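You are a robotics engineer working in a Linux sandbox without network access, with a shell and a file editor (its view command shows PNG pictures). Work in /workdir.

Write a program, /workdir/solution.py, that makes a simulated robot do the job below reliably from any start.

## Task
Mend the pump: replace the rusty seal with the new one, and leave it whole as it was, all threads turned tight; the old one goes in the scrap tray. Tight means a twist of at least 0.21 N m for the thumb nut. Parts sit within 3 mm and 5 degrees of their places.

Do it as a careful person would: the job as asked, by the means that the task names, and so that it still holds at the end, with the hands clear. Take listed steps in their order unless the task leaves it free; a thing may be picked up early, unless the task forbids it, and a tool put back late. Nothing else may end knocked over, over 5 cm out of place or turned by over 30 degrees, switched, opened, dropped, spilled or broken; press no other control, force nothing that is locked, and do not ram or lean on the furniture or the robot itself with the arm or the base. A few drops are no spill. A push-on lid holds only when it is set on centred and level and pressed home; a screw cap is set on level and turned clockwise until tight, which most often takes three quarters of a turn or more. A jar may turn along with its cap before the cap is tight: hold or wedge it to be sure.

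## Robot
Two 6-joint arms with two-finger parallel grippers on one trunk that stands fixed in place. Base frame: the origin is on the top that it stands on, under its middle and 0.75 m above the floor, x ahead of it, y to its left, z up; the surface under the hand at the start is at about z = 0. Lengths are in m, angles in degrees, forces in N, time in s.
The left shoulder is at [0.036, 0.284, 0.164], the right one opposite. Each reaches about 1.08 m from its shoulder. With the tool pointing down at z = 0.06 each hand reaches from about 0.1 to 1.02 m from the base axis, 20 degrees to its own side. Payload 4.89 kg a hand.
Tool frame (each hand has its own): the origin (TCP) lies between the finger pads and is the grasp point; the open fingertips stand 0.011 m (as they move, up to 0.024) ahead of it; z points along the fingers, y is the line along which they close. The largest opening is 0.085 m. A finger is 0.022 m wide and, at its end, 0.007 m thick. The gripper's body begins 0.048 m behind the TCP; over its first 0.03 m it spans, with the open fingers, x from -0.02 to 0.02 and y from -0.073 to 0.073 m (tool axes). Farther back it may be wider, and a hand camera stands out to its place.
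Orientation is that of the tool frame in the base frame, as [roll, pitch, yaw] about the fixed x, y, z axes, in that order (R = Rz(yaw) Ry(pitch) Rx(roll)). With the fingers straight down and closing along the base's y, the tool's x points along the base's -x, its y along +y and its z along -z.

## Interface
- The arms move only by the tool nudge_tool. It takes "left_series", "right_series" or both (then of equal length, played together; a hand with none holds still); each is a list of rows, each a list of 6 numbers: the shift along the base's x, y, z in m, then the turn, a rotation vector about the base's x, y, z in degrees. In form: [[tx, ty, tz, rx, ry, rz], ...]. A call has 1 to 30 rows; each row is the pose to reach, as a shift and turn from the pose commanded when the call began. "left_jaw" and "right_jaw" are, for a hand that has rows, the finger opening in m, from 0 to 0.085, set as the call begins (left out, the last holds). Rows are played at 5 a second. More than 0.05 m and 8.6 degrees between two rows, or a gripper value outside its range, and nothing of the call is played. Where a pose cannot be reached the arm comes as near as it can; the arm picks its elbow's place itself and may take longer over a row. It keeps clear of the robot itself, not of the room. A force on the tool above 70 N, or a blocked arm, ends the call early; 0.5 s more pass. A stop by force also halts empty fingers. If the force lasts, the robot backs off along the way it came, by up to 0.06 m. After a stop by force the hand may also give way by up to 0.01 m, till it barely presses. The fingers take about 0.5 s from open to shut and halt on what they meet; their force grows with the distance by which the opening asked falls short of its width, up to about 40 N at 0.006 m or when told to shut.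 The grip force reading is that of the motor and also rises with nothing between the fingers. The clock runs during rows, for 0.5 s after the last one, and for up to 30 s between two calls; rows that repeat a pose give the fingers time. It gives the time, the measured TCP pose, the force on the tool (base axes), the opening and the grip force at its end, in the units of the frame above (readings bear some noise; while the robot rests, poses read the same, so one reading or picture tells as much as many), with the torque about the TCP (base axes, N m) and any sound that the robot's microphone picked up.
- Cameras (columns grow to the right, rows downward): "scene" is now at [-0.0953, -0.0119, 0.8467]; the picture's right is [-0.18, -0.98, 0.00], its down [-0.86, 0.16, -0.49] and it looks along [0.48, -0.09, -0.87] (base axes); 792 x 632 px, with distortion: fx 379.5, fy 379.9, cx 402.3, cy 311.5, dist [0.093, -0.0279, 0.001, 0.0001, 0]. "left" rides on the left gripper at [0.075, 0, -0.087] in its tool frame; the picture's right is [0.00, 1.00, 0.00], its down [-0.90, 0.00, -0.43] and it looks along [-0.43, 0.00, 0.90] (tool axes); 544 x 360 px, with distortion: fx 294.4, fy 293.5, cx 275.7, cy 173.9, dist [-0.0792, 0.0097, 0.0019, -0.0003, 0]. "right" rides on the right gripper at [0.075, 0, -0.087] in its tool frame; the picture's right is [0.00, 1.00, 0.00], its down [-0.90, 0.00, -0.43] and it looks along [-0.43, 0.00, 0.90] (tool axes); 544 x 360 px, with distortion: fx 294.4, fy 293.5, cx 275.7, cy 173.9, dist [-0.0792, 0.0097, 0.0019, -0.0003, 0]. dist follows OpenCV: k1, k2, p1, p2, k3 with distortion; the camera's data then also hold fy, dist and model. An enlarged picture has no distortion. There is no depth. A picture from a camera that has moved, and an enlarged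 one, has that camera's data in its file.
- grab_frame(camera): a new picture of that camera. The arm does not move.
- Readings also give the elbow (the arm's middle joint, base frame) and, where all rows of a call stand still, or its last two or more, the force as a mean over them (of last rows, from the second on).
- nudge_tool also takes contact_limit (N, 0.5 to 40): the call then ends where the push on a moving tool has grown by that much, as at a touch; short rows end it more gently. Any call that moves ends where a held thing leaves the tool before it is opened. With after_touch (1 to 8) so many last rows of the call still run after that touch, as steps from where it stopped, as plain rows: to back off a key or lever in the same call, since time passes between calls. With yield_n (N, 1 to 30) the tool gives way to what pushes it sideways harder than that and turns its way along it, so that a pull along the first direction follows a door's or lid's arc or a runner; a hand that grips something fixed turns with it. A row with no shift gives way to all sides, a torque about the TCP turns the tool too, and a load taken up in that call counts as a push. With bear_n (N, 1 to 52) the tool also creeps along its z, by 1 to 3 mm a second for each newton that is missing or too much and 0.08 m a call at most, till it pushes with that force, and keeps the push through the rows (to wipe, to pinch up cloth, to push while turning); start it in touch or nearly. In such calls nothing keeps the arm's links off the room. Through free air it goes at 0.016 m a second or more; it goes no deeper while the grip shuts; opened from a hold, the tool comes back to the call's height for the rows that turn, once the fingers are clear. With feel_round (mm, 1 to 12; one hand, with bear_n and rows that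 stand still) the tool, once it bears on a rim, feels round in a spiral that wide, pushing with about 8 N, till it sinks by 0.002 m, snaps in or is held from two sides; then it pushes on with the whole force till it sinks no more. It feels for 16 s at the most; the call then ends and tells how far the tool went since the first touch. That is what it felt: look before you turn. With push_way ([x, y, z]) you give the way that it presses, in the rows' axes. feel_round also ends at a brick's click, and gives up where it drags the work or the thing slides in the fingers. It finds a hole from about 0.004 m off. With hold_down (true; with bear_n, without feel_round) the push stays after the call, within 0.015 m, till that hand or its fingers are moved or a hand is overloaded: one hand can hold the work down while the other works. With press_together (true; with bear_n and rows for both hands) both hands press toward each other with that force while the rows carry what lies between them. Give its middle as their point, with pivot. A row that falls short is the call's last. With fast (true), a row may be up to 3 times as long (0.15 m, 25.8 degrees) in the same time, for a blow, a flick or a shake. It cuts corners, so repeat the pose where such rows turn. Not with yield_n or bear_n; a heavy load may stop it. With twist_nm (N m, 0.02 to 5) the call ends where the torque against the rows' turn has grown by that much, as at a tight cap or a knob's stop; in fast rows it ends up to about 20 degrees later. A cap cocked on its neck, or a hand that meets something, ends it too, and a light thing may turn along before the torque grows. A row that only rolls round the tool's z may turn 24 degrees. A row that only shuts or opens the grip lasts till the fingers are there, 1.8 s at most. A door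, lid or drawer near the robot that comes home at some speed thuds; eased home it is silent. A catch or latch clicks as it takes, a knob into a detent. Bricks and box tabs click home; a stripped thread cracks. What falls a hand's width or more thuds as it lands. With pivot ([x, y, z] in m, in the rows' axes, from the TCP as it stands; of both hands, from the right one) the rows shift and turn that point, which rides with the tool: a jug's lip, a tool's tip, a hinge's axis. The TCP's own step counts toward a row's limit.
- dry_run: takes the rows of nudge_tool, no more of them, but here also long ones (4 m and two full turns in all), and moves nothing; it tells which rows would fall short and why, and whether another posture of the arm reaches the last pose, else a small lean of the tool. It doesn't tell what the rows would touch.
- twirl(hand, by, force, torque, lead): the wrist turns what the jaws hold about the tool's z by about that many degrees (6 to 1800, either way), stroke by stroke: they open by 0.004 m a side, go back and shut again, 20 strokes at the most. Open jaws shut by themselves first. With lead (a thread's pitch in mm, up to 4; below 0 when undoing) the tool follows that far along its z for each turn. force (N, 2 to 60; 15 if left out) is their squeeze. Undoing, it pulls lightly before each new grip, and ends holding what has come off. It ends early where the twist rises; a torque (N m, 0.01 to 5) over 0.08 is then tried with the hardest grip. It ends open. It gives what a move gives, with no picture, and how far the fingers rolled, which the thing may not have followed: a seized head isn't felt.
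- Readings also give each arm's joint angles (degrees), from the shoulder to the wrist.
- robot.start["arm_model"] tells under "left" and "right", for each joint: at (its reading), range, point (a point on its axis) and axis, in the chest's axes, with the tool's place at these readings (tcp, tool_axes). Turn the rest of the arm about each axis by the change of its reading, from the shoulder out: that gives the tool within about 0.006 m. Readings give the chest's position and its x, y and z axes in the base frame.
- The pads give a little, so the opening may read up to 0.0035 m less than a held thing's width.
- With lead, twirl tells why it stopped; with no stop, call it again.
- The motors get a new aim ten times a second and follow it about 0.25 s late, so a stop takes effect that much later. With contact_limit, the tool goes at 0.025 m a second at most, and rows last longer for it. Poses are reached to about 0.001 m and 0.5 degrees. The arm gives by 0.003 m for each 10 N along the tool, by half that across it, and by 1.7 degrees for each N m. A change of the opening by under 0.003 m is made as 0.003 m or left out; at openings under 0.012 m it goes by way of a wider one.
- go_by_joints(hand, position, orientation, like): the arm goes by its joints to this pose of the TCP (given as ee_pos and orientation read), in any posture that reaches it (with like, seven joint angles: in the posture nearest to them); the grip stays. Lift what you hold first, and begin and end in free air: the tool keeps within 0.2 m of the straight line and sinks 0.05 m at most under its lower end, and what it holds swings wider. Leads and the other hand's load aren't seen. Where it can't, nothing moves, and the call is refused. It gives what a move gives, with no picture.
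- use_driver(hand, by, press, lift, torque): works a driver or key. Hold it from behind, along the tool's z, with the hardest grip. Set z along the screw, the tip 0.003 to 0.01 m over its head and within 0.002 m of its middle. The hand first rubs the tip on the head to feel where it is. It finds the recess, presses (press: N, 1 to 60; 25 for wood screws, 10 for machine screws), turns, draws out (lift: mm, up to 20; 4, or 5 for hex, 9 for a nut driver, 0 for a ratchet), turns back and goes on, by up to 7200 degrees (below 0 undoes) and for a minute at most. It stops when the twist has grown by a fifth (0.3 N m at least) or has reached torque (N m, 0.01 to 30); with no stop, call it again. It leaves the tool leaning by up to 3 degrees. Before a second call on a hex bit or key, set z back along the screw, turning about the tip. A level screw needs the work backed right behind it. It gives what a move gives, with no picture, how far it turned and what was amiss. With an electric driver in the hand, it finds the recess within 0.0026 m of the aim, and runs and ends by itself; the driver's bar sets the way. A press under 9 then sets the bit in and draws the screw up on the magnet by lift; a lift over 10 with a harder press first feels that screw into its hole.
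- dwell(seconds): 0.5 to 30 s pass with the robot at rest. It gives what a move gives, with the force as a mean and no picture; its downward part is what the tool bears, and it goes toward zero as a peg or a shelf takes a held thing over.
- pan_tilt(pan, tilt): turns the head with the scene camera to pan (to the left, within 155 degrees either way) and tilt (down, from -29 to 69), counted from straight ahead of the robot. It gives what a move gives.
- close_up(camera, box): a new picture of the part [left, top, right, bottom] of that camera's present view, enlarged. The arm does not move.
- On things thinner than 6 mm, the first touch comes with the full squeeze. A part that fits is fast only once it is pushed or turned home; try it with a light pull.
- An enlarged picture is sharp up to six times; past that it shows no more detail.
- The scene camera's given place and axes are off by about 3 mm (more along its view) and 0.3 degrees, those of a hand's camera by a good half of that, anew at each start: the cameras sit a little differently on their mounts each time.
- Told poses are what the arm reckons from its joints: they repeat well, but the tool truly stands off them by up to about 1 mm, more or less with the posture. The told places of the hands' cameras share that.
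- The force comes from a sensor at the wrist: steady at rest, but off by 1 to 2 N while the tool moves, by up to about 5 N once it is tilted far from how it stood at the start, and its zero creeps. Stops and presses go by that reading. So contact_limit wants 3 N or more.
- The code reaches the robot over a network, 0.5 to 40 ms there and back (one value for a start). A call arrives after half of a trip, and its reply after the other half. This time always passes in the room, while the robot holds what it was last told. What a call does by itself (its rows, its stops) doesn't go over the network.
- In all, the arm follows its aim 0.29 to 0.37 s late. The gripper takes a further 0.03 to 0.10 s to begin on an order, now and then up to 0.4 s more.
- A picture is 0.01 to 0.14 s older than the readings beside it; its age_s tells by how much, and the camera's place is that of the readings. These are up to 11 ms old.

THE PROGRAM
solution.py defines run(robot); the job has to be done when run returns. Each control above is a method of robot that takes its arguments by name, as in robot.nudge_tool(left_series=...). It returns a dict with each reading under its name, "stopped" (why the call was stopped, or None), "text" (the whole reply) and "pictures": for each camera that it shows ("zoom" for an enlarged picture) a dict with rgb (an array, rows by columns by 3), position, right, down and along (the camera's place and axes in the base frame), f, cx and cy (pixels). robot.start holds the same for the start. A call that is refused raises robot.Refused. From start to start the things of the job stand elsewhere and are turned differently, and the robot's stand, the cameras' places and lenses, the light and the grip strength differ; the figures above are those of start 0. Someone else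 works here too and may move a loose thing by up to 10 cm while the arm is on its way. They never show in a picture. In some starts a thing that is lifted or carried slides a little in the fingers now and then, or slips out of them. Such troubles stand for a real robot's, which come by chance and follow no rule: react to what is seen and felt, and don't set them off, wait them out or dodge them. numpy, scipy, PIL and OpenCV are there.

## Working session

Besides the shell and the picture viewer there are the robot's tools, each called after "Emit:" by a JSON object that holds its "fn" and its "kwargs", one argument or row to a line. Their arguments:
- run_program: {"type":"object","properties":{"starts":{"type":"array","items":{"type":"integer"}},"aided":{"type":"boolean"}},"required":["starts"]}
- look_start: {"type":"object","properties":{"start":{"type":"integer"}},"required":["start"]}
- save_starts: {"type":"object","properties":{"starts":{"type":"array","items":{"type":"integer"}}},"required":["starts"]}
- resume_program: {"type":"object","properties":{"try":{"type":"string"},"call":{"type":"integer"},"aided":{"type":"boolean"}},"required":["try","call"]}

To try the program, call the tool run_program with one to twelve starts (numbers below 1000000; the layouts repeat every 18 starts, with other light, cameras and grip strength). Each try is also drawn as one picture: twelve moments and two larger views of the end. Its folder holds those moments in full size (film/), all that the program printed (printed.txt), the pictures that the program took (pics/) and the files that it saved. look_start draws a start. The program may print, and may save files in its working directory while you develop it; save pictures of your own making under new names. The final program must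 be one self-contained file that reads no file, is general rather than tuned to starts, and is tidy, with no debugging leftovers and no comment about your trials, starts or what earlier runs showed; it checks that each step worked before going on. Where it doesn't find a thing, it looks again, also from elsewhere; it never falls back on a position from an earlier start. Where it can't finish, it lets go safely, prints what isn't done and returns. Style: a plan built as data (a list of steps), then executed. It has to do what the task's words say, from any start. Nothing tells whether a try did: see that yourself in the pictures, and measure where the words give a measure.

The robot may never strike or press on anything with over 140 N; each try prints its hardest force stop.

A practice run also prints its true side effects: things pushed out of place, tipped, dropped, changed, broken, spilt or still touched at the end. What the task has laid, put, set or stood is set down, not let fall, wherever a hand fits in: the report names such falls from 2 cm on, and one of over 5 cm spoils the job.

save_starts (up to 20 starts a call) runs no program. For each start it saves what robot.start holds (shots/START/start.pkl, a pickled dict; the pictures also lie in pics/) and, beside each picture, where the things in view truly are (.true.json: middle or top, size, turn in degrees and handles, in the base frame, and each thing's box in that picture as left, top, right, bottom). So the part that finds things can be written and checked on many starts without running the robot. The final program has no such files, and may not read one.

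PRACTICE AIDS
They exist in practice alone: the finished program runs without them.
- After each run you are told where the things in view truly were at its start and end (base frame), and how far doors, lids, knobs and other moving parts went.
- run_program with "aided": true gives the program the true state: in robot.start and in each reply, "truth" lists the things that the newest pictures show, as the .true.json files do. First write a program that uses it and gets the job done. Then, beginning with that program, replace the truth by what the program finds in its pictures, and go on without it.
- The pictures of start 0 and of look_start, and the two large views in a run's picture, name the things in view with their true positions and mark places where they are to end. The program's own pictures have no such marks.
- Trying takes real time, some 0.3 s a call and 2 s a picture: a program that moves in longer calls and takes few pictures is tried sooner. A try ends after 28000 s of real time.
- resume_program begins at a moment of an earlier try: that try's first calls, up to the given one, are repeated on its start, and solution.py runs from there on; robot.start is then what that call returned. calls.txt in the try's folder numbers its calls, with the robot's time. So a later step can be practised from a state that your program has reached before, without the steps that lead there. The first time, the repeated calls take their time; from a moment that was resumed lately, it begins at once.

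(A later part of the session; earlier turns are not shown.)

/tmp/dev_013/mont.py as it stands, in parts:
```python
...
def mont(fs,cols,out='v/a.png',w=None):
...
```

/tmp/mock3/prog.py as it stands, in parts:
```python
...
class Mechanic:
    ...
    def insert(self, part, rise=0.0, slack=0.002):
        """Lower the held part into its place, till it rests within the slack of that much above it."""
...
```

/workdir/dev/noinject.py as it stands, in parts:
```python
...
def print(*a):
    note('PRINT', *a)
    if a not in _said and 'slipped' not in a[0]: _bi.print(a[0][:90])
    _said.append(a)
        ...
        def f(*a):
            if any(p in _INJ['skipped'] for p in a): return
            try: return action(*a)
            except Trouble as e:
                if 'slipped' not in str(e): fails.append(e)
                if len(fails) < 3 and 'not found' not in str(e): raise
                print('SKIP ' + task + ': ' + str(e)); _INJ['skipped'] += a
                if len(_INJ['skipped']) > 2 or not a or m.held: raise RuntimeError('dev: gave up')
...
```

```bash
cd /workdir; cat dev/p3_hand.py; cat dev/p4_bench.py
```

```text
# ---------------------------------------------------------------- a hand and its camera

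ROLL_LIMIT = 168.0


class Hand:
    """One arm with its gripper. It keeps track of the pose that it was last told to hold."""

    def __init__(self, robot, side):
        self.robot, self.side = robot, side
        self.shape = ArmShape(robot.start, side)
        self.read(robot.start)
        self.aim = self.pose

    def read(self, reply):
        def reading(name):
            return np.array(reply[f"{self.side}_{name}"], float)
        self.pose = Pose(reading("ee_pos"), Rotation.from_euler("xyz", reading("orientation"), degrees=True).as_matrix())
        self.force, self.gap = reading("ft_force"), float(reading("finger_gap"))
        self.stopped = reply.get("stopped")
        if any(key.startswith(f"{self.side} hand out of reach") for key in reply):
            self.stopped = self.stopped or "a pose was out of reach"

    @property
    def roll(self):
        return self.shape.roll(self.aim)

    def row(self, pose):
        return np.r_[pose.p - self.aim.p, turn_between(self.aim.R, pose.R)]

    def series(self, rows):
        return {f"{self.side}_series": np.round(rows, 6).tolist()}

    def reaches(self, poses):
        """Whether the arm can go over to the first of these poses and on through the others."""
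        poses = self.line(Pose(at_height(self.aim.p, max(self.aim.p[2], poses[0].p[2])), self.aim.R), poses[0], 0.1) + poses
        rows = [np.zeros(6)]
        for k in np.unique(np.linspace(0, len(poses) - 1, 30).round().astype(int)):
            row = self.row(poses[k])
            other_way = row - np.r_[0, 0, 0, 360 * unit(row[3:])]
            rows.append(min(row, other_way, key=lambda row: np.linalg.norm(row - rows[-1])))
        try:
            return f"{self.side} hand would fall short" not in self.robot.dry_run(**self.series(rows[1:]))
        except self.robot.Refused:
            return False

    def play(self, rows, jaw=None, **options):
        """Play one call's rows; returns why it stopped early, or None."""
        if jaw is not None:
            options[f"{self.side}_jaw"] = float(jaw)
        self.read(self.robot.nudge_tool(**self.series(rows), **options))
        shift, rotation = rows[-1][:3], rows[-1][3:]
        if not self.stopped:
            self.aim = Pose(self.aim.p + shift, turn(rotation) @ self.aim.R)
        elif "on the row's line" in self.stopped:
            self.aim = self.aim.shifted(unit(shift) * ((self.pose.p - self.aim.p) @ unit(shift)))
        else:
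            self.aim = self.pose
        return self.stopped

    def settle(self):
        """In free air the readings scatter about the aim, so they show where it really lies."""
        error = 0.3 * self.row(self.pose)
        self.aim = Pose(self.aim.p + error[:3], turn(error[3:]) @ self.aim.R)

    def line(self, start, goal, step=0.04):
        """Poses along the straight way, with the wrist rolling the way that keeps it within its range."""
        z0, z1 = start.R[:, 2], goal.R[:, 2]
        roll0, roll1 = self.shape.roll(start), self.shape.roll(goal)
        count = int(np.ceil(max(np.linalg.norm(goal.p - start.p) / step, abs(roll1 - roll0) / 8.0, 1)))
        while True:
            poses = [self.shape.rolled(start.p + t * (goal.p - start.p), unit(z0 + t * (z1 - z0)),
                                       roll0 + t * (roll1 - roll0)) for t in np.arange(1, count + 1) / count]
            if max(np.linalg.norm(turn_between(a.R, b.R)) for a, b in zip([start] + poses, poses)) < 8.4:
                return poses
            count += 1 + count // 8

    def move(self, goal, jaw=None, step=0.04, rest=1, **options):
        """Go straight to the goal, by that step a row, and rest there for so many rows."""
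        poses = self.line(self.aim, goal, step) + [goal] * rest
        while poses:
            rows = [self.row(poses.pop(0))]
            while poses and len(rows) < 30 and np.linalg.norm(self.row(poses[0])[3:]) < 165:
                rows.append(self.row(poses.pop(0)))
            if self.play(rows, jaw, **options):
                break
            jaw = None
        return self.stopped

    def spin(self, angle, jaw, lead=0.0, rate=23.0, **options):
        """Set the jaw, then roll about the tool's z while going along it by lead for each turn."""
        z, count = self.aim.R[:, 2], max(int(np.ceil(abs(angle) / rate)), 1)
        return self.play([np.r_[z * lead / 360, z] * angle * k / count for k in range(count + 1)], jaw, **options)

    def bear(self, force, **options):
        """Push along the tool with that force for a moment."""
        self.play([np.zeros(6)] * 2, bear_n=force, **options)
        self.aim = self.pose

    def set_jaw(self, jaw):
        return self.play([np.zeros(6)], jaw)


class Eye:
    """The camera on a hand."""

    def __init__(self, hand):
        self.hand, self.mount = hand, Pose(np.zeros(3))
        self.lens = View(hand.robot.start["pictures"][hand.side], self.mount, self.mount, 0.0)
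        self.seat = hand.pose.inverse() * self.lens.camera

    def look(self, centre=None, radius=None):
        """A picture, enlarged about a ball if one is given."""
        robot, side = self.hand.robot, self.hand.side
        if centre is None:
            picture = robot.grab_frame(camera=side)["pictures"][side]
        else:
            self.lens.camera = self.hand.pose * self.seat
            frame = np.array(self.lens.image.shape[1::-1])
            size = frame * np.clip(2 * radius / self.lens.pixel_size(centre) / frame[1], 0.3, 0.95)
            corner = np.clip(self.lens.project(centre) - size / 2, 0, frame - size)
            picture = robot.close_up(camera=side, box=np.r_[corner, corner + size].astype(int).tolist())["pictures"]["zoom"]
        return View(picture, self.seat, self.mount, self.hand.gap)


# ---------------------------------------------------------------- the pump and its parts

STUDS = 0.062 * heading(np.array([0.0, 120.0, 240.0]))
STUD_TOP, PITCH, THREAD = 0.1785, 0.00125, 0.0075
TRAY_FLOOR = 0.004
SEATED, RESTING, HELD, LOST = "seated", "resting", "held", "lost"


def at_studs(*ring):
    return [(*(1000 * stud[:2]), *ring) for stud in STUDS]


HOUSING = rings_mm((0, 0, 53.9, 43.4, 147, 154), (0, 0, 53.9, 36.9, 125, 147), (0, 0, 5, 0, 125, 164),
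                   *at_studs(10, 0, 140, 154), *at_studs(4, 0, 154, 178.5))
RING_SHIFT = np.array([[1, 0, 0, 0, 0, 0], [0, 1, 0, 0, 0, 0], [0, 0, 0, 0, 1, 1]])
SPOUT = (0, -0.088, 0.12), (0.036, -0.04, 0.152)
MOTOR = rings_mm((0, 0, 53.9, 0, 110, 125), (0, 0, 64, 0, 0, 110))


@dataclass(eq=False)
class Part:
    """A loose part. Its frame has its origin in the middle of its foot, with z along its axis."""
    name: str
    shape: np.ndarray
    colours: tuple          # one for each ring
    seat: Pose              # its place in the pump
    handle: int             # the ring by which it is taken
    tips: float             # how near its foot the fingertips may come
    symmetry: float = 0.0   # the turn after which it looks the same; 0 if it is round
    threaded: bool = False
    state: str = SEATED
    pose: Pose = None

    @property
    def width(self):
        return 2 * self.shape[self.handle, 2]

    @property
    def jaw(self):
        """The opening with which the fingers come to it and leave it."""
        return self.width + 0.014

    @property
    def radius(self):
        return float((np.hypot(self.shape[:, 0], self.shape[:, 1]) + self.shape[:, 2]).max())

    @property
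    def height(self):
        return float(self.shape[:, 5].max())

    @property
    def middle(self):
        """The middle of its bulk, in its own frame."""
        return np.average(self.shape[:, 4:].mean(1), weights=self.shape[:, 2] ** 2) * UP

    @property
    def centre(self):
        return self.pose.apply(self.middle)

    def lowest(self, pose):
        return float(pose.apply(outline(self.shape, UP)[0])[:, 2].min())

    def colour_centre(self, views, place, alike):
        """The point near that place at which the views agree best on its colours, apart from things alike."""
        points = place + ball(0.02 + 0.4 * self.radius, 0.001 + 0.03 * self.radius)
        points, votes = points[points[:, 2] > 0.004], 0.0
        for view in views:
            mask = view.apart_from(alike) * sum(view.mask(colour) for colour in set(self.colours) - {"dark"})
            votes += view.sample(cv2.GaussianBlur(mask, (0, 0), 0.6 * self.radius / view.pixel_size(place)), points[None])[0]
        return points[votes >= 0.9 * votes.max()].mean(0)

    def colour_share(self, views, pose, others):
        """How much of its surface, as the views show it at that pose, has the right colour."""
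        out, right, shown = heading(np.arange(0.0, 360.0, 15.0)), 0.0, 1e-12
        for (x, y, radius, bore, low, high), colour in zip(self.shape, self.colours):
            face, wide = 0.65 * radius + 0.35 * bore, radius - bore
            for r, z, normal in ((radius, (low + high) / 2, (high - low) * out), (face, low, -wide * UP), (face, high, wide * UP)):
                skin = pose.apply(r * out + (x, y, z))
                for view in views if colour != "dark" else []:
                    area = r * np.maximum((normal @ pose.R.T * unit(view.camera.p - skin)).sum(-1), 0)
                    area *= in_sight(view, skin, [(self.shape, pose), *others])
                    right, shown = right + area @ view.sample(view.mask(colour), skin[None])[0], shown + area.sum()
        return float(right / shown)


def make_parts():
    seal = rings_mm((0, 0, 12.65, 6, 0, 4), (0, 0, 12.9, 6, 4, 12))
    nut = rings_mm((0, 0, 9, 4.4, 0, 5), (0, 0, 13.65, 4.4, 5, 15.7))
    cover = rings_mm((0, 0, 53.8, 20, 0, 7), (0, 0, 24.9, 10.95, 7, 25.7), (0, 0, 15.9, 10.95, 25.7, 44),
                     *at_studs(9.95, 4.65, 0, 7))
    parts = [Part("rusty seal", seal, ("dark", "rust"), standing(0.125 * UP), 1, 0.0035),
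             Part("new seal", seal, ("dark", "blue"), standing(0.125 * UP), 1, 0.0035, state=LOST),
             Part("impeller", rings_mm((0, 0, 34.75, 5.65, 0, 2.8), (0, 0, 11.8, 5.65, 2.8, 19.6)),
                  ("brass", "brass"), standing(0.137 * UP), 1, 0.011),
             Part("shaft cap", rings_mm((0, 0, 9.6, 5, 0, 13.8), (0, 0, 5, 0, 10, 13.8)),
                  ("red", "red"), standing(0.157 * UP), 0, 0.003),
             Part("diffuser", rings_mm((0, 0, 40.9, 14, 0, 6.3), (0, 0, 18.8, 14, 6.3, 21.8)),
                  ("white", "white"), standing(0.147 * UP), 1, 0.01),
             Part("cover", cover, ("teal", "teal", "brass") + ("teal",) * 3, standing(0.154 * UP), 2, 0.0295, 120.0)]
    parts += [Part(f"nut {k + 1}", nut, ("brass", "brass"), standing(stud + 0.161 * UP), 1, 0.004, threaded=True)
              for k, stud in enumerate(STUDS)]
    return {part.name: part for part in parts}


# ---------------------------------------------------------------- what is known of the bench

BENCH_BOUNDS = (-0.2, 0.8, -0.7, 0.7)
HANDY = np.array([0.37, -0.1, 0.0])     # around here the right hand moves most freely


class Bench:
    """Where the things on the bench are, as the pictures have shown it."""

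    def __init__(self):
        self.parts = make_parts()
        self.pump = self.tray = self.cells = self.room = None
        self.fixtures, self.backdrop = list(MAST), []

    def bodies(self, but=None):
        """The pump and the parts that are known to rest somewhere, each as (shape, pose)."""
        if self.pump is None:
            return []
        return [(HOUSING, self.pump), (MOTOR, self.pump)] + [
            (part.shape, part.pose) for part in self.parts.values() if part is not but and part.state in (SEATED, RESTING)]

    def obstacles(self):
        solids = self.fixtures + self.backdrop + [solid_rings(*body) for body in self.bodies()]
        if self.pump is not None:
            solids += [solid_box(self.pump, (-0.072, -0.03, 0.04), (0, 0.03, 0.11)),
                       solid_box(self.pump, *SPOUT)]
        return solids + ([solid_tray(self.tray)] if self.tray is not None else [])

    def alike(self, part):
        """The hulls of the known things that could be taken for the part: much on the bench is of brass."""
        if "brass" not in part.colours:
            return []
        return [self.tray.apply(corners(*TRAY)), self.pump.apply(corners(*SPOUT))] + [
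            other.pose.apply(outline(other.shape[np.array(other.colours) == "brass"], UP)[0]) for other in self.parts.values()
            if other is not part and other.state in (SEATED, RESTING) and "brass" in other.colours]

    def place_pump(self, pose):
        self.pump = pose
        for part in self.parts.values():
            if part.state == SEATED:
                part.pose = pose * part.seat

    def find_pump(self, views):
        """Find the pump by its top and its spout and, unless its cover is off, by its inlet and its nuts."""
        chart = Chart(views, BENCH_BOUNDS, 0.004)
        spout = (chart.layer("brass", 0.14), patch(0.005, 0.03, -0.085, -0.06))
        if self.parts["cover"].state in (SEATED, LOST):
            marks = [(chart.layer("teal", 0.161), annulus(0.028, 0.05), 0.3), (*spout, 0.2),
                     (chart.layer("brass", 0.198), annulus(0.011, 0.016), 0.25),
                     (chart.layer("brass", 0.177), STUDS[:, None] + grid(0.012, 0.003), 0.25)]
        else:
            teal = chart.layer("teal", 0.154)
            marks = [(teal, annulus(0.045, 0.053), 0.4), (teal, STUDS[:, None] + annulus(0.005, 0.01), 0.3), (*spout, 0.3)]
        pose, score = chart.best(marks, np.arange(0.0, 360.0, 4.0))
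        if score > 0.5:
            self.place_pump(pose)
        return score > 0.5

    def fit_pump(self, views, slack, reaches, twists=(0.0,), others=(), mount_slack=(0, 0)):
        """Bring the pump's place up to date by its housing, cover and nuts. None unless every view shows it there."""
        outer = [part for part in self.parts.values() if part.state == SEATED and (part.symmetry or part.threaded)]
        shape = np.vstack([HOUSING] + [part.shape + part.seat.p @ RING_SHIFT for part in outer])
        hiding = [body for body in self.bodies()[1:] if all(body[1] is not part.pose for part in outer)] + list(others)
        fit = max((fit_edges(views, shape, self.pump * standing(np.zeros(3), twist), (slack, slack, 0, 0, 0, 1000 * slack),
                             hiding, reaches=reaches, mount_slack=mount_slack) for twist in twists), key=lambda fit: fit.share)
        if fit.worst < 0.33:
            return None
        self.place_pump(fit.pose)
        return fit

    def find_tray(self, views, others=()):
        """Find the tray; where it is known already, only if the views show enough of its surroundings."""
        chart, self.tray, before = Chart(views, BENCH_BOUNDS, 0.004), None, self.tray
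        brass = chart.layer("brass", 0.015, self.obstacles() + list(others))
        rim = patch(-0.08, 0.08, -0.07, 0.07)
        rim = rim[(np.abs(rim[..., :2]) > (0.068, 0.058)).any(-1)]
        pose, score = chart.best([(brass, patch(-0.057, 0.057, -0.047, 0.047), 1), (brass, rim, -1)], np.arange(0.0, 180.0, 4.0))
        self.tray = pose if score > 0.55 else before
        return score > 0.55

    def chart_room(self, views):
        """Chart the bare bench, the wall behind it and the leaflet that stands before the wall."""
        chart = Chart(views, BENCH_BOUNDS, 0.004)
        bare, white = chart.bare(), chart.layer("white", 0.0)
        self.cells = chart.cells
        self.room = chart.step * cv2.distanceTransform(np.pad(bare, 1).astype(np.uint8), cv2.DIST_L2, 5)[1:-1, 1:-1]
        wall = chart.cells[bare.sum(1) * chart.step > 0.15, 0, 0].max()
        self.backdrop = [lambda P: wall - P[..., 0]]
        bare, edge, beyond = bare.astype(np.float32), patch(0, 0.03, 0, 0.42), patch(0, 0.03, -0.05, 0)
        leaflet, score = chart.best([(white - bare, edge, 1), (bare, edge - (0.03, 0, 0), 1), (bare - white, beyond, 0.3),
                                     (bare, beyond + (0, 0.05, 0), -0.3)],
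                                    np.arange(-60.0, 61.0, 3.0), chart.cells[..., 0] < wall - 0.12)
        if score > 1.3:
            self.backdrop.append(solid_easel(leaflet))

    def rule_out(self, p):
        self.room = np.minimum(self.room, np.linalg.norm(self.cells - at_height(p, 0), axis=-1) - 0.04)

    def free_spots(self, part, count=16):
        """Places to set a part down, apart from each other, the handiest first."""
        cells = self.cells[::2, ::2][self.room[::2, ::2] > part.radius + 0.03]
        cells = cells[np.min([solid(cells + 0.005 * UP) for solid in self.obstacles()], 0) > part.radius + 0.04]
        spots = []
        for cell in cells[np.argsort(np.linalg.norm(cells - HANDY, axis=1))]:
            if len(spots) < count and all(gap_xy(cell, spot) > 0.04 for spot in spots):
                spots.append(cell)
        return spots

    def sightings(self, part, views, tried=(), count=3):
        """Untried places, on the bench or in the pump, at which the views show a patch like the part; likeliest first."""
        x, y, _ = self.pump.p
        levels = [(BENCH_BOUNDS, 0.01)] + [((x - 0.08, x + 0.08, y - 0.08, y + 0.08), z) for z in (0.134, 0.15, 0.168, 0.186)]
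        found, known, alike = [], self.obstacles(), self.alike(part)
        for bounds, z in levels:
            chart = Chart(views, bounds, 0.003)
            layer = sum(chart.layer(colour, z, known, alike) * (0.35 if colour == "dark" else 1) for colour in set(part.colours))
            scores, _ = chart.match([(layer, grid(0.9 * part.radius, 0.002), 1),
                                     (layer, annulus(part.radius + 0.009, part.radius + 0.02), -1.5)])
            peaks = (scores > 0.12) & (scores == cv2.dilate(scores, np.ones((15, 15))))
            found += [(score, cell + z * UP) for score, cell in zip(scores[peaks], chart.cells[peaks])]
        best, last = [], self.pump.p if part.pose is None else part.pose.p
        for _, place in sorted(found, key=lambda item: gap_xy(item[1], last) - item[0]):
            if len(best) < count and all(np.linalg.norm(place - other) > 0.025 for other in [*best, *tried]):
                best.append(place)
        return best

    def confirm(self, part, views, pose=None, slack=(0.002, 0.002, 0, 0, 0, 3.0)):
        """Whether the views show the part about at that pose, or else its last one; if so its pose is corrected."""
        others = self.bodies(but=part)
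        fit = fit_edges(views, part.shape, pose or part.pose, slack, others, reaches=(3, 2, 1.2, 0.7, 0.5, 0.4))
        if fit.share < 0.35 or part.colour_share(views, fit.pose, others) < max(0.9 - 1.2 * fit.share, 0.05):
            return False
        part.pose = fit.pose
        return True

    def make_out(self, part, views, place):
        """Work out how the part lies, if it is near that place, from views on several sides of it."""
        others, blur = self.bodies(but=part), 0.0006 + 0.1 * part.radius
        centre, shifts = part.colour_centre(views, place, self.alike(part)), ball(3.1 * blur, blur)
        last, starts = part.pose, []
        for R in attitudes(part.symmetry):
            R = R @ turn((last.yaw if last else 0.0) * UP)
            pose = Pose(centre - R @ part.middle, R)
            if part.lowest(pose) > -3 * blur:
                scores = edge_scores(views, part.shape, pose, shifts, blur, others)
                starts.append((scores.max(), pose.shifted(shifts[scores.argmax()])))
        fits = [fit_edges(views, part.shape, pose, (0.003,) * 3 + (10.0,) * 3, others, reaches=np.geomspace(1500 * blur, 0.5, 8))
                for _, pose in sorted(starts, key=lambda start: -start[0])[:25]]
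        fits = [fit for fit in fits if part.lowest(fit.pose) > -0.003]
        if not fits:
            return False
        pose = max(fits, key=lambda fit: sum(fit.counts) * (
            fit.share + 0.5 * part.colour_share(views, fit.pose, others) - 0.8)).pose
        if pose.tilt < 5 and abs(pose.p[2]) < 0.002:
            pose = Pose(at_height(pose.p, 0.0), swing(pose.R[:, 2], UP) @ pose.R)
        return self.confirm(part, views, pose)

    def is_home(self, part):
        """Whether the part was last seen in its place in the pump."""
        error = (self.pump * part.seat).inverse() * part.pose
        return gap_xy(error.p, (0, 0)) < 0.0022 and abs(error.p[2]) < 0.0016 and error.tilt < 3.5

    def on_stud(self, nut):
        """Whether the nut is on one of the studs; if so, that stud becomes its own."""
        for other in self.parts.values():
            error = (self.pump * other.seat).inverse() * nut.pose
            if other.threaded and gap_xy(error.p, (0, 0)) < 0.003 and abs(error.p[2]) < 0.012 and error.tilt < 12:
                nut.seat, other.seat = other.seat, nut.seat
                return True
        return False

    def in_tray(self, part):
        return bool((np.abs(self.tray.inverse().apply(part.centre)) < (0.055, 0.045, 0.025)).all())
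```

```bash
cd /workdir; cat dev/tr.sh dev/lg.py dev/cap.py; ls runs/015_start215; cat runs/015_start215/printed.txt | tail -30; python dev/cap.py 015
```

```text
#!/bin/bash
# tr.sh run "regex" before after : condensed log around a trouble
grep -vE "dry \(|tray True|SLOW| picture " runs/$1/log.txt | grep -E "^   |PRINT|INJ|STEP|contact_limit': [0-9]*\}.*STOP|jaw': 0.0\}|heard" | sed -e 's/STOP stopped in row \([0-9]*\)[^[]*/STOP \1 /' -e 's/ F \[.*gap/ gap/' -e 's/confirm/cf/' -e 's/ tilt/ t/g' -e 's/ yaw/ y/g' -e 's/([0-9]*s) r nudge//' -e "s/'contact_limit'/cl/" -e "s/'right_jaw'/jaw/" -e 's/, / /g' | cut -c1-160 | grep -E -m${5:-1} -B$3 -A$4 "$2"
import sys,re
# lg.py run "from-regex" "to-regex" : compact log
run,a,b=sys.argv[1:4]; on=False; skip=int(sys.argv[4]) if len(sys.argv)>4 else 0
for l in open(f'/workdir/runs/{run}/log.txt'):
    if on and re.search(b,l): break
    if not on and re.search(a,l):
        if skip: skip-=1; continue
        on=True
    if on:
        l=re.sub(r"\(\d+s\) r nudge",'',l.rstrip()); l=re.sub(r"\{'camera.*",'',l).replace("'right_jaw'",'jaw').replace("'contact_limit'",'cl').replace(' {} |','').replace(', ',' ')
        l=re.sub(r' o \[(\S+) (\S+) (\S+)\]',lambda m:' o[%.1f %s %s]'%(((float(m[1]))%360-180),m[2],m[3]),l)
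        if ' picture ' in l and '-p' not in sys.argv: continue
        print(l[:215])
import sys,re,glob
for r in sorted(sum((glob.glob(f'/workdir/runs/{a}_*') for a in sys.argv[1:]),[])):
    L=open(r+'/log.txt').read().split('\n'); out=[]; step=''
    def pf(l):
        m=re.search(r'\| p \[\S+, \S+, (\S+)\].* F \[\S+, \S+, (\S+)\].* gap (\S+) (\S+)',l); return m and (round(float(m[1])*1000,1),float(m[2]),float(m[4]),'snap' if 'snap' in l else 'pop' if 'pop' in l else '')
    for i,l in enumerate(L):
        if l.startswith('STEP'): step=l
        if 'heard: pop' in l and 'pull' in step: out.append('pull %s'%(pf(L[i-1]),))
        if "'contact_limit': 40" in l: out.append('\n     press %s'%' '.join(str(pf(x)).replace(', ',' ').replace(" ''",'') for x in L[i-1:i+4] if pf(x)))
    print(r[-12:],*out)
calls.txt
film
film.png
log.txt
pics
printed.txt
replies.pkl
solution.py
press on the shaft cap: the shaft cap did not go into its place
press on the shaft cap: the shaft cap is not where it was
SKIP press on the shaft cap: the shaft cap is not where it was
screw nut 3 tight: the nut 3 did not go into its place
The pump is mended.
015_start198 pull (183.7, -19.0, 40.7, '') 
     press (210.0 0.5 33.1) (195.7 2.8 31.0 'snap') (224.9 -0.8 33.1) (225.3 0.0 32.9) (225.3 0.0 0.0)
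015_start199 pull (183.3, -18.7, 41.5, '') 
     press (210.5 0.4 33.5) (195.8 3.5 32.1 'snap') (225.5 -0.4 33.5) (225.4 -0.1 33.8) (224.5 0.3 0.1)
015_start200 pull (183.2, -12.3, 41.1, '') 
     press (211.4 1.1 29.6) (195.4 3.1 30.8 'snap') (225.5 -0.3 30.1) (225.2 -0.1 30.1) (225.2 -0.1 0.1)
015_start201 pull (183.4, -15.7, 38.1, '') 
     press (210.5 -0.6 30.6) (195.3 3.0 28.0 'snap') (224.5 -1.0 30.5) (224.8 -1.1 30.7) (224.7 -1.0 0.0)
015_start203 pull (183.7, -18.7, 44.9, '') 
     press (210.9 0.0 36.1) (194.9 2.1 35.3 'snap') (225.5 -0.3 36.4) (225.4 -0.5 35.8) (224.5 -0.5 0.1)
015_start204 pull (183.8, -15.8, 35.6, '') 
     press (209.9 0.7 25.7) (195.8 2.0 25.2 'snap') (225.2 -0.3 26.2) (224.9 -0.1 25.7) (224.9 -0.2 0.1)
015_start205 pull (183.7, -16.1, 39.7, '') 
     press (210.8 0.5 32.1) (194.8 3.6 29.7 'snap') (224.8 0.4 31.6) (225.5 0.0 31.5) (225.5 -0.1 0.1)
015_start208 pull (183.7, -16.6, 43.7, '') 
     press (211.0 0.4 35.6) (195.6 2.4 33.9 'snap') (225.2 -0.1 35.3) (225.1 -0.5 35.4) (225.1 -0.4 0.1)
015_start209 pull (184.0, -12.9, 35.8, '') 
     press (210.6 0.9 28.8) (195.2 2.0 29.2 'snap') (225.2 0.0 28.2) (224.9 0.1 29.2) (225.3 0.3 0.1)
015_start211 pull (183.6, -18.8, 38.0, '') 
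     press (210.0 0.0 30.5) (194.9 3.1 27.7 'snap') (225.4 -1.0 30.6) (225.0 -0.4 31.1) (225.4 -0.9 0.0)
015_start212 pull (183.7, -12.2, 45.2, '') 
     press (211.9 0.7 36.0) (195.3 3.0 34.9 'snap') (226.4 0.3 36.4) (226.1 0.1 35.8) (224.8 0.5 0.0)
015_start215 pull (183.6, -9.4, 41.3, '')
```

```bash
cd /workdir; python dev/lg.py 015_start215 "STEP.*press on" "STEP.*diffuser" | cut -c1-200 | grep -v "dry (" | head -150
```

```text
STEP press on the shaft cap
   chose [458.0 -161.8 26.5] yaw 180 lean 0 dry 115
  #479 t=670 n=11 p [0.4584 -0.162 0.225] o[0.2 0.1 180.0] F [-0.6 -0.5 -0.5] T [0.05 -0.06 0.0] gap 0.0852 0.0 q6 16.6
  #480 t=671 n=4 {jaw: 0.0332} | p [0.458 -0.1623 0.1265] o[0.1 0.1 180.0] F [-0.6 -0.6 -0.5] T [0.07 -0.07 0.01] gap 0.0328 0.2 q6 16.6
   confirm shaft cap True [458.4 -161.8 0.0] tilt 0.0 yaw -0.0 share 0.69 n 75 col 0.94 TRUE [0.459 -0.162 0.007] tilt 0 yaw -72.0
  #482 t=673 n=3 p [0.4581 -0.1615 0.067] o[0.1 0.1 180.0] F [-0.6 -0.3 -0.3] T [0.03 -0.07 0.02] gap 0.0328 0.1 q6 16.7
   confirm shaft cap True [458.1 -162.0 0.0] tilt 0.0 yaw -0.0 share 0.67 n 74 col 0.96 TRUE [0.459 -0.162 0.007] tilt 0 yaw -72.0
  #484 t=676 n=11 {cl: 6} | p [0.4581 -0.1613 0.027] o[0.1 0.2 180.0] F [-0.4 -0.5 -0.2] T [0.06 -0.05 0.01] gap 0.0328 0.0 q6 16.7
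   confirm shaft cap True [457.7 -162.2 0.0] tilt 0.0 yaw -0.0 share 0.68 n 73 col 0.95 TRUE [0.459 -0.162 0.007] tilt 0 yaw -72.0
  #486 t=677 n=1 {jaw: 0.0} | p [0.4581 -0.1613 0.0265] o[0.1 0.2 180.0] F [-0.6 -0.4 1.4] T [0.06 -0.07 0.0] gap 0.0196 41.9 q6 16.7
   confirm shaft cap True [458.0 -161.7 0.0] tilt 0.0 yaw -0.0 share 0.67 n 73 col 0.90 TRUE [0.459 -0.161 0.007] tilt 0 yaw -72.0
   grasped shaft cap [0.2 0.3 26.5] tilt 179.7
  #488 t=679 n=10 {cl: 15} | p [0.4579 -0.1615 0.0764] o[0.1 0.1 180.0] F [-0.5 -0.5 -0.9] T [0.05 -0.06 -0.01] gap 0.0196 42.1 q6 16.7
   chose [194.5 99.6 183.5] yaw 180 lean 0 dry 117
  #491 t=681 n=5 p [0.4577 -0.1617 0.2329] o[0.1 0.1 180.0] F [-0.7 -0.4 -0.8] T [0.05 -0.09 -0.02] gap 0.0196 41.8 q6 16.7
  #492 t=684 n=11 p [0.1945 0.0997 0.2332] o[-0.1 0.3 179.9] F [-0.8 -0.3 -0.4] T [0.05 -0.12 0.0] gap 0.0168 34.4 q6 61.2
   grip shaft cap SLID [-4.4 0.2 31.1] tilt 179.5 steady 0.26 slid 0.41 n 43 slid at [-4.4 0.2 31.1] world [198.9 99.5 202.6] TRUE [0.199 0.1 0.259] tilt 4 yaw -60.0
   chose [453.9 -162.2 31.1] yaw 180 lean 1 dry 119
  #496 t=687 n=11 p [0.4544 -0.1624 0.2331] o[-0.2 -0.5 180.0] F [-1.0 -0.1 -0.7] T [-0.01 -0.12 -0.01] gap 0.0168 35.1 q6 16.4
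  #497 t=689 n=5 p [0.4536 -0.1627 0.0815] o[-0.2 -0.5 180.0] F [-0.7 -0.1 -0.6] T [0.01 -0.09 0.0] gap 0.0168 34.2 q6 16.4
   grip shaft cap SLID [-2.6 0.1 26.0] tilt 179.3 steady 0.31 slid 0.44 n 45 slid at [-2.6 0.1 26.0] world [456.0 -162.6 55.8] TRUE [0.459 -0.163 0.107] tilt 3 yaw -61.0
  #499 t=691 n=9 {cl: 5} | p [0.454 -0.1623 0.0409] o[-0.2 -0.5 180.0] F [-0.4 -0.5 -0.3] T [0.05 -0.06 0.01] gap 0.0168 34.1 q6 16.4
  #500 t=694 n=11 {cl: 4} | p [0.4543 -0.1625 0.0228] o[-0.2 -0.5 180.0] F [-0.2 -0.4 0.2] T [0.05 -0.02 0.01] gap 0.0168 34.9 q6 16.4 STOP stopped in row 11 (right hand): the force on the tool change
  #501 t=695 n=1 {jaw: 0.0332} | p [0.4543 -0.1624 0.0232] o[-0.2 -0.5 180.0] F [-0.9 -0.1 0.9] T [0.04 -0.08 0.0] gap 0.0336 0.1 q6 16.5
  #502 t=697 n=5 p [0.454 -0.1623 0.0829] o[-0.2 -0.5 180.0] F [-0.3 -0.6 -0.8] T [0.07 -0.02 -0.01] gap 0.0336 0.0 q6 16.5
   confirm shaft cap False [457.4 -162.4 0.0] tilt 0.0 yaw -0.0 share 0.17 n 74 col 0.42
   chose [419.0 -162.3 111.3] yaw 180 lean 20 dry 121
  #507 t=698 n=2 p [0.4541 -0.1622 0.1116] o[-0.2 -0.5 180.0] F [-0.6 -0.6 -0.6] T [0.07 -0.07 -0.02] gap 0.0336 0.1 q6 16.5
  #508 t=699 n=4 p [0.4192 -0.1623 0.111] o[0.3 19.8 180.0] F [-0.8 0.0 -0.7] T [0.0 -0.15 0.01] gap 0.0336 0.0 q6 21.1
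  #509 t=701 n=1 {jaw: 0.085} | p [0.4193 -0.1622 0.1109] o[0.3 19.8 -179.9] F [-0.7 0.1 -0.7] T [-0.01 -0.14 0.01] gap 0.0848 0.1 q6 21.1
   chose [475.5 -194.8 111.3] yaw -60 lean 20 dry 124
  #514 t=705 n=19 p [0.4756 -0.1943 0.1116] o[0.0 19.7 -60.1] F [-1.0 -0.9 -1.5] T [0.15 -0.08 -0.06] gap 0.0848 0.2 q6 -118.7
   chose [475.5 -129.7 111.3] yaw 60 lean 20 dry 127
  #519 t=710 n=23 p [0.4757 -0.1505 0.1109] o[11.5 -3.3 137.7] F [-0.4 -0.3 -0.7] T [0.03 -0.03 -0.01] gap 0.0848 0.1 q6 60.8
  #520 t=714 n=12 p [0.4756 -0.1296 0.1107] o[0.4 20.1 60.2] F [-0.6 0.6 0.0] T [-0.09 -0.07 0.03] gap 0.0848 0.1 q6 146.5
   confirm shaft cap True [460.0 -169.9 13.7] tilt 178.4 yaw -119.6 share 0.65 n 281 col 0.79
PRINT press on the shaft cap: the shaft cap did not go into its place
  #524 t=718 n=5 p [0.4753 -0.1298 0.2598] o[0.4 20.1 60.3] F [-0.7 0.5 -0.5] T [-0.07 -0.06 0.02] gap 0.0848 0.1 q6 146.5
  #525 t=721 n=11 p [0.1943 0.0997 0.2602] o[-0.2 0.1 114.6] F [-0.1 -0.8 -0.6] T [0.11 -0.03 -0.01] gap 0.0848 0.0 q6 126.5
  #529 t=725 n=18 p [0.1943 0.0996 0.2599] o[0.0 0.1 -114.9] F [-0.2 -0.3 -0.6] T [0.03 -0.02 0.0] gap 0.0848 0.0 q6 -4.1
   pump True [194.5 99.8] yaw -0.10 share 0.59 worst 0.59 n 1734 views 2
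STEP press on the shaft cap
   chose [451.0 -161.2 27.4] yaw 136 lean 32 dry 134
  #533 t=730 n=16 p [0.4137 -0.125 0.26] o[-0.3 31.6 135.2] F [-1.5 0.9 0.4] T [-0.11 -0.19 0.04] gap 0.0848 0.1 q6 82.3
  #534 t=731 n=5 {jaw: 0.0332} | p [0.414 -0.1244 0.1128] o[0.2 31.4 135.5] F [-1.2 0.8 0.8] T [-0.07 -0.13 0.05] gap 0.0336 0.0 q6 82.2
   confirm shaft cap True [459.8 -169.7 13.7] tilt 178.4 yaw -119.6 share 0.74 n 89 col 0.94
  #536 t=733 n=3 p [0.4357 -0.1464 0.0615] o[-0.1 31.4 135.7] F [-1.5 0.7 0.6] T [-0.06 -0.18 0.06] gap 0.0336 0.0 q6 77.2
   confirm shaft cap False [459.7 -169.7 13.7] tilt 178.4 yaw -119.6 share 0.00 n 89 col 0.00 TRUE [0.424 -0.214 0.007] tilt 180 yaw 69.0
  #538 t=734 n=3 p [0.4136 -0.1244 0.1128] o[-0.1 31.4 135.7] F [-1.2 0.8 0.5] T [-0.09 -0.15 0.01] gap 0.0336 0.0 q6 81.8
PRINT press on the shaft cap: the shaft cap is not where it was
  #541 t=736 n=5 p [0.4137 -0.1243 0.2604] o[-0.1 31.4 135.7] F [-1.3 1.3 0.1] T [-0.17 -0.18 -0.01] gap 0.0336 0.1 q6 81.8
  #542 t=738 n=9 p [0.1945 0.0998 0.2595] o[0.2 0.1 115.1] F [-0.4 -0.9 -0.6] T [0.12 -0.05 -0.01] gap 0.0336 0.0 q6 126.0
  #543 t=739 n=1 {jaw: 0.085} | p [0.1946 0.0997 0.2595] o[0.2 0.1 115.0] F [-0.2 -0.8 -0.4] T [0.11 -0.01 -0.01] gap 0.0852 0.0 q6 126.0
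  #547 t=744 n=18 p [0.1945 0.0997 0.2598] o[0.0 0.1 -115.2] F [-0.3 -0.5 -0.5] T [0.06 -0.05 0.0] gap 0.0852 0.0 q6 -3.7
   pump True [194.5 99.7] yaw -0.12 share 0.59 worst 0.58 n 1736 views 2
STEP press on the shaft cap
  #551 t=746 n=3 p [0.1944 0.0996 0.3003] o[0.0 0.1 -115.3] F [-0.8 -0.5 -0.8] T [0.06 -0.1 -0.02] gap 0.0852 0.0 q6 -3.7
  #552 t=749 n=13 p [0.4601 -0.1702 0.2997] o[-0.1 0.0 -70.0] F [-0.7 0.2 -0.6] T [-0.04 -0.06 0.0] gap 0.0852 0.1 q6 -94.5
  #556 t=752 n=13 p [0.4598 -0.1693 0.3] o[0.0 0.0 -159.8] F [-0.4 -0.2 -0.5] T [0.01 -0.05 -0.01] gap 0.0852 0.0 q6 -4.6
  #560 t=755 n=13 p [0.4599 -0.1693 0.2999] o[0.1 0.0 110.1] F [-0.7 -0.1 -0.5] T [0.01 -0.09 0.0] gap 0.0852 0.1 q6 85.5
  #564 t=758 n=12 p [0.46 -0.1694 0.2996] o[0.2 0.0 27.5] F [-0.8 0.0 -0.9] T [-0.01 -0.11 0.0] gap 0.0852 0.0 q6 167.9
   sightings shaft cap [[422.5 -215.5 10.0]]
   chose [384.9 -215.5 113.4] yaw 180 lean 20 dry 148
  #569 t=764 n=21 p [0.3846 -0.2154 0.3] o[0.0 20.0 -179.8] F [-1.3 -0.1 -0.5] T [0.0 -0.22 0.02] gap 0.0852 0.2 q6 14.1
  #570 t=765 n=6 {jaw: 0.085} | p [0.3843 -0.2153 0.1138] o[0.0 20.0 -179.9] F [-1.0 -0.2 0.0] T [0.01 -0.15 0.04] gap 0.0852 0.0 q6 14.2
   chose [441.3 -248.1 113.4] yaw -60 lean 20 dry 151
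  #575 t=770 n=19 p [0.4414 -0.2476 0.1136] o[0.0 20.0 -60.2] F [-0.6 -1.4 -1.3] T [0.21 -0.02 -0.06] gap 0.0852 0.0 q6 -126.1
   chose [441.3 -182.9 113.4] yaw 60 lean 20 dry 154
  #580 t=775 n=23 p [0.4416 -0.2037 0.1135] o[11.5 -3.3 137.8] F [-0.5 0.0 -0.4] T [0.0 -0.05 0.0] gap 0.0852 0.0 q6 56.1
  #581 t=778 n=12 p [0.4421 -0.1831 0.1133] o[0.1 19.9 59.9] F [-0.5 0.6 0.2] T [-0.06 -0.07 0.04] gap 0.0852 0.1 q6 143.0
   confirm shaft cap True [422.8 -214.0 13.6] tilt 178.0 yaw -120.6 share 0.66 n 282 col 0.77 TRUE [0.424 -0.214 0.007] tilt 180 yaw 69.0
   chose [433.4 -225.9 26.8] yaw -47 lean 38 dry 157
  #585 t=787 n=23 p [0.4619 -0.2382 0.1131] o[-21.7 -9.3 -141.0] F [-0.2 -0.9 -1.4] T [0.12 0.08 -0.06] gap 0.0852 0.1 q6 -39.1
  #586 t=791 n=15 p [0.4746 -0.2721 0.1137] o[0.7 38.1 -47.4] F [-0.7 -1.7 -2.7] T [0.34 0.14 -0.15] gap 0.0852 0.1 q6 -149.8
  #587 t=792 n=2 {jaw: 0.0332} | p [0.4745 -0.2721 0.1054] o[0.7 38.1 -47.4] F [-0.6 -1.9 -2.6] T [0.35 0.14 -0.13] gap 0.0332 0.1 q6 -149.8
   confirm shaft cap True [422.9 -213.8 13.6] tilt 178.0 yaw -120.7 share 0.67 n 89 col 0.97 TRUE [0.424 -0.214 0.007] tilt 180 yaw 69.0
  #589 t=793 n=3 p [0.4497 -0.244 0.058] o[0.7 38.1 -47.4] F [-0.5 -1.9 -2.4] T [0.34 0.11 -0.14] gap 0.0332 0.1 q6 -147.2
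   confirm shaft cap False [421.6 -212.5 13.6] tilt 178.0 yaw -120.6 share 0.29 n 89 col 0.14 TRUE [0.424 -0.214 0.007] tilt 180 yaw 69.0
  #591 t=795 n=3 p [0.4742 -0.2721 0.1055] o[0.7 38.1 -47.4] F [-0.3 -1.5 -2.5] T [0.29 0.15 -0.15] gap 0.0332 0.0 q6 -149.8
PRINT SKIP press on the shaft cap: the shaft cap is not where it was
```

```bash
cd /workdir; grep -nE "^  #49[0-9]|^  #50[0-4]|^  #58[6-9]|^  #590" runs/015_start215/log.txt | cut -c1-220; ls runs/015_start215/pics | awk 'NR%40==0'; cat dev/ev.py | head -60
```

```text
504:  #491 t=681(6s) r nudge n=5 {} | p [0.4577, -0.1617, 0.2329] o [-179.9, 0.1, 180.0] F [-0.7, -0.4, -0.8] T [0.05, -0.09, -0.02] gap 0.0196 41.8 q6 16.7
505:  #492 t=684(13s) r nudge n=11 {} | p [0.1945, 0.0997, 0.2332] o [179.9, 0.3, 179.9] F [-0.8, -0.3, -0.4] T [0.05, -0.12, 0.0] gap 0.0168 34.4 q6 61.2
506:  #493 picture 96 close_up {'camera': 'right', 'box': [36, 43, 514, 360]}
509:  #496 t=687(10s) r nudge n=11 {} | p [0.4544, -0.1624, 0.2331] o [179.8, -0.5, 180.0] F [-1.0, -0.1, -0.7] T [-0.01, -0.12, -0.01] gap 0.0168 35.1 q6 16.4
510:  #497 t=689(6s) r nudge n=5 {} | p [0.4536, -0.1627, 0.0815] o [179.8, -0.5, 180.0] F [-0.7, -0.1, -0.6] T [0.01, -0.09, 0.0] gap 0.0168 34.2 q6 16.4
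511:  #498 picture 97 close_up {'camera': 'right', 'box': [48, 59, 502, 360]}
513:  #499 t=691(11s) r nudge n=9 {'contact_limit': 5} | p [0.454, -0.1623, 0.0409] o [179.8, -0.5, 180.0] F [-0.4, -0.5, -0.3] T [0.05, -0.06, 0.01] gap 0.0168 34.1 q6 16.4
514:  #500 t=694(10s) r nudge n=11 {'contact_limit': 4} | p [0.4543, -0.1625, 0.0228] o [179.8, -0.5, 180.0] F [-0.2, -0.4, 0.2] T [0.05, -0.02, 0.01] gap 0.0168 34.9 q6 16.4 STOP stopped in row 11 (right hand): the forc
515:  #501 t=695(3s) r nudge n=1 {'right_jaw': 0.0332} | p [0.4543, -0.1624, 0.0232] o [179.8, -0.5, 180.0] F [-0.9, -0.1, 0.9] T [0.04, -0.08, 0.0] gap 0.0336 0.1 q6 16.5
516:  #502 t=697(5s) r nudge n=5 {} | p [0.454, -0.1623, 0.0829] o [179.8, -0.5, 180.0] F [-0.3, -0.6, -0.8] T [0.07, -0.02, -0.01] gap 0.0336 0.0 q6 16.5
517:  #503 picture 98 close_up {'camera': 'right', 'box': [193, 122, 356, 230]}
582:  #586 t=791(5s) r nudge n=15 {} | p [0.4746, -0.2721, 0.1137] o [-179.3, 38.1, -47.4] F [-0.7, -1.7, -2.7] T [0.34, 0.14, -0.15] gap 0.0852 0.1 q6 -149.8
583:  #587 t=792(2s) r nudge n=2 {'right_jaw': 0.0332} | p [0.4745, -0.2721, 0.1054] o [-179.3, 38.1, -47.4] F [-0.6, -1.9, -2.6] T [0.35, 0.14, -0.13] gap 0.0332 0.1 q6 -149.8
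584:  #588 picture 115 close_up {'camera': 'right', 'box': [193, 88, 357, 196]}
586:  #589 t=793(2s) r nudge n=3 {} | p [0.4497, -0.244, 0.058] o [-179.3, 38.1, -47.4] F [-0.5, -1.9, -2.4] T [0.34, 0.11, -0.14] gap 0.0332 0.1 q6 -147.2
587:  #590 picture 116 close_up {'camera': 'right', 'box': [193, 122, 356, 230]}
1016_right.png
254_zoom.png
340_zoom.png
433_zoom.png
527_zoom.png
620_zoom.png
712_zoom.png
848_zoom.png
940_zoom.png
# offline access to a full run: list of (view, following log line)
import sys,re,glob,json; sys.path.insert(0,'/workdir/dev')
exec(open('/workdir/dev/vis.py').read()); exec(open('/workdir/dev/p3_hand.py').read()); exec(open('/workdir/dev/p4_bench.py').read())
def run_items(run):
    run='/workdir/runs/'+run; L=open(run+'/log.txt').read().split('\n'); mount=I
    for l in L:
        m=re.search(r'mount (\[.*?\]) \[(.*?)\]',l)
        if m: mount=mount*Pose(np.array(eval(m[1]))/1000,turn(np.array(m[2].split(),float)))
    R=load(run); s=R[0][2]; p=dict(s['pictures']['right'],rgb=np.zeros((4,4,3)))
    tool=Pose(np.array(s['right_ee_pos']),Rotation.from_euler('xyz',s['right_orientation'],degrees=True).as_matrix())
    seat=tool.inverse()*View(p,I,I,0).camera; pics=[]; gap=.085
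    for n,a,o in R:
        if 'right_finger_gap' in o: gap=o['right_finger_gap']
        if n in('grab_frame','close_up'): pics.append((list(o['pictures'].values())[0],gap,things(o)))
    def view(k):
        p,gap,T=pics[k-1]; p=rgb(p); v=View(p,seat,mount,gap); v.raw=p['rgb']; v.things=T; return v
    items=[]; k=0
    for l in L:
        m=re.search(r' picture (\d+)',l)
        if m: k=int(m[1])
        elif not l.startswith('  #'): items.append((k,l))
    return view,items
```

```bash
cd /workdir; ls runs/015_start215/pics | sort -n | awk '{printf "%s ",$0}' | tr ' ' '\n' | grep -E "^(48|49|50|58|59|60|61)[0-9]_"; sed -n 1,40p dev/mont.py; grep -n "def overlay" -A14 dev/vis.py; grep -n "def mont" -A10 dev/vis.py
```

```text
486_zoom.json
486_zoom.png
490_zoom.json
490_zoom.png
495_zoom.json
495_zoom.png
497_zoom.json
497_zoom.png
499_zoom.json
499_zoom.png
501_zoom.json
501_zoom.png
509_zoom.json
509_zoom.png
583_zoom.json
583_zoom.png
585_zoom.json
585_zoom.png
592_zoom.json
592_zoom.png
596_zoom.json
596_zoom.png
601_right.json
601_right.png
605_right.json
605_right.png
609_right.json
609_right.png
613_right.json
613_right.png
import sys,cv2,numpy as np
def mont(fs,cols,out='v/a.png',w=None):
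    ims=[]
    for f in fs:
        im=cv2.imread(f) if isinstance(f,str) else f
        if w: im=cv2.resize(im,(w,int(w*im.shape[0]/im.shape[1])),interpolation=cv2.INTER_AREA)
        if isinstance(f,str): cv2.putText(im,f.split('/')[-1][:-4],(5,15),0,0.5,(255,255,255),1)
        ims.append(im)
    H=max(i.shape[0] for i in ims); W=max(i.shape[1] for i in ims)
    ims=[np.pad(i,((0,H-i.shape[0]),(0,W-i.shape[1]),(0,0))) for i in ims]
    while len(ims)%cols: ims.append(np.zeros_like(ims[0]))
    cv2.imwrite(out,np.vstack([np.hstack(ims[i:i+cols]) for i in range(0,len(ims),cols)]))
if __name__=='__main__': mont(sys.argv[2:],int(sys.argv[1]))
20:def overlay(v,bodies,scale=2,others=(),mask=False):
21-    im=cv2.resize(v.raw[:,:,::-1],None,fx=scale,fy=scale,interpolation=cv2.INTER_CUBIC)
22-    if mask:
23-        uu,vv=np.meshgrid(np.arange(0,544,4.),np.arange(0,360,4.)); d=np.stack([(uu-v.middle[0])/v.focal[0],(vv-v.middle[1])/v.focal[1],np.ones_like(uu)],-1)
24-        P=v.camera.apply(d.reshape(-1,3)*0.3)
25-        for u in v.project(P[~v.shows(P)]): cv2.circle(im,tuple(((u+0.5)*scale).astype(int).tolist()),1,(255,0,255),-1)
26-    for shape,pose in bodies:
27-        P,N=visible_edges(v,shape,pose,others)
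28-        for u in v.project(P): cv2.circle(im,tuple((((u+0.5)*scale-0.5)*16).astype(int).tolist()),16,(0,255,0),-1,cv2.LINE_AA,4)
29-    return im
30-def three(*row,yaw=0.):
31-    return [(*(62*heading(a+yaw)[:2]),*row) for a in (0.,120.,240.)]
32-def circle_fit(items,shape,k,which,top,reach=0.001,free=(1,1),others=()):
33-    """items: (view,pose); fit radius/height of one circle of ring(s) k; returns r,z (mm), mean distinctness"""
34-    ks=np.atleast_1d(k); r=shape[ks[0],2 if which=='o' else 3]; z=shape[ks[0],5 if top else 4]; r0,z0=r,z
```

```bash
cd /workdir; P=runs/015_start215/pics; python - <<'E'
import sys; sys.path.insert(0,'dev')
from mont import mont
import glob
P='runs/015_start215/pics/'
fs=sorted(glob.glob(P+'*.png'),key=lambda f:int(f.split('/')[-1].split('_')[0]))
print([ (i,f.split('/')[-1]) for i,f in enumerate(fs) if 92<i<122])
mont([fs[i] for i in (97,98,99,100,117,118)],3,w=500)
E
```

```text
[(93, '522_zoom.png'), (94, '527_zoom.png'), (95, '529_zoom.png'), (96, '531_zoom.png'), (97, '533_zoom.png'), (98, '540_zoom.png'), (99, '545_zoom.png'), (100, '550_zoom.png'), (101, '557_zoom.png'), (102, '562_zoom.png'), (103, '568_zoom.png'), (104, '574_zoom.png'), (105, '578_zoom.png'), (106, '583_zoom.png'), (107, '585_zoom.png'), (108, '592_zoom.png'), (109, '596_zoom.png'), (110, '601_right.png'), (111, '605_right.png'), (112, '609_right.png'), (113, '613_right.png'), (114, '620_zoom.png'), (115, '625_zoom.png'), (116, '631_zoom.png'), (117, '637_zoom.png'), (118, '639_zoom.png'), (119, '646_zoom.png'), (120, '649_zoom.png'), (121, '651_zoom.png')]
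```

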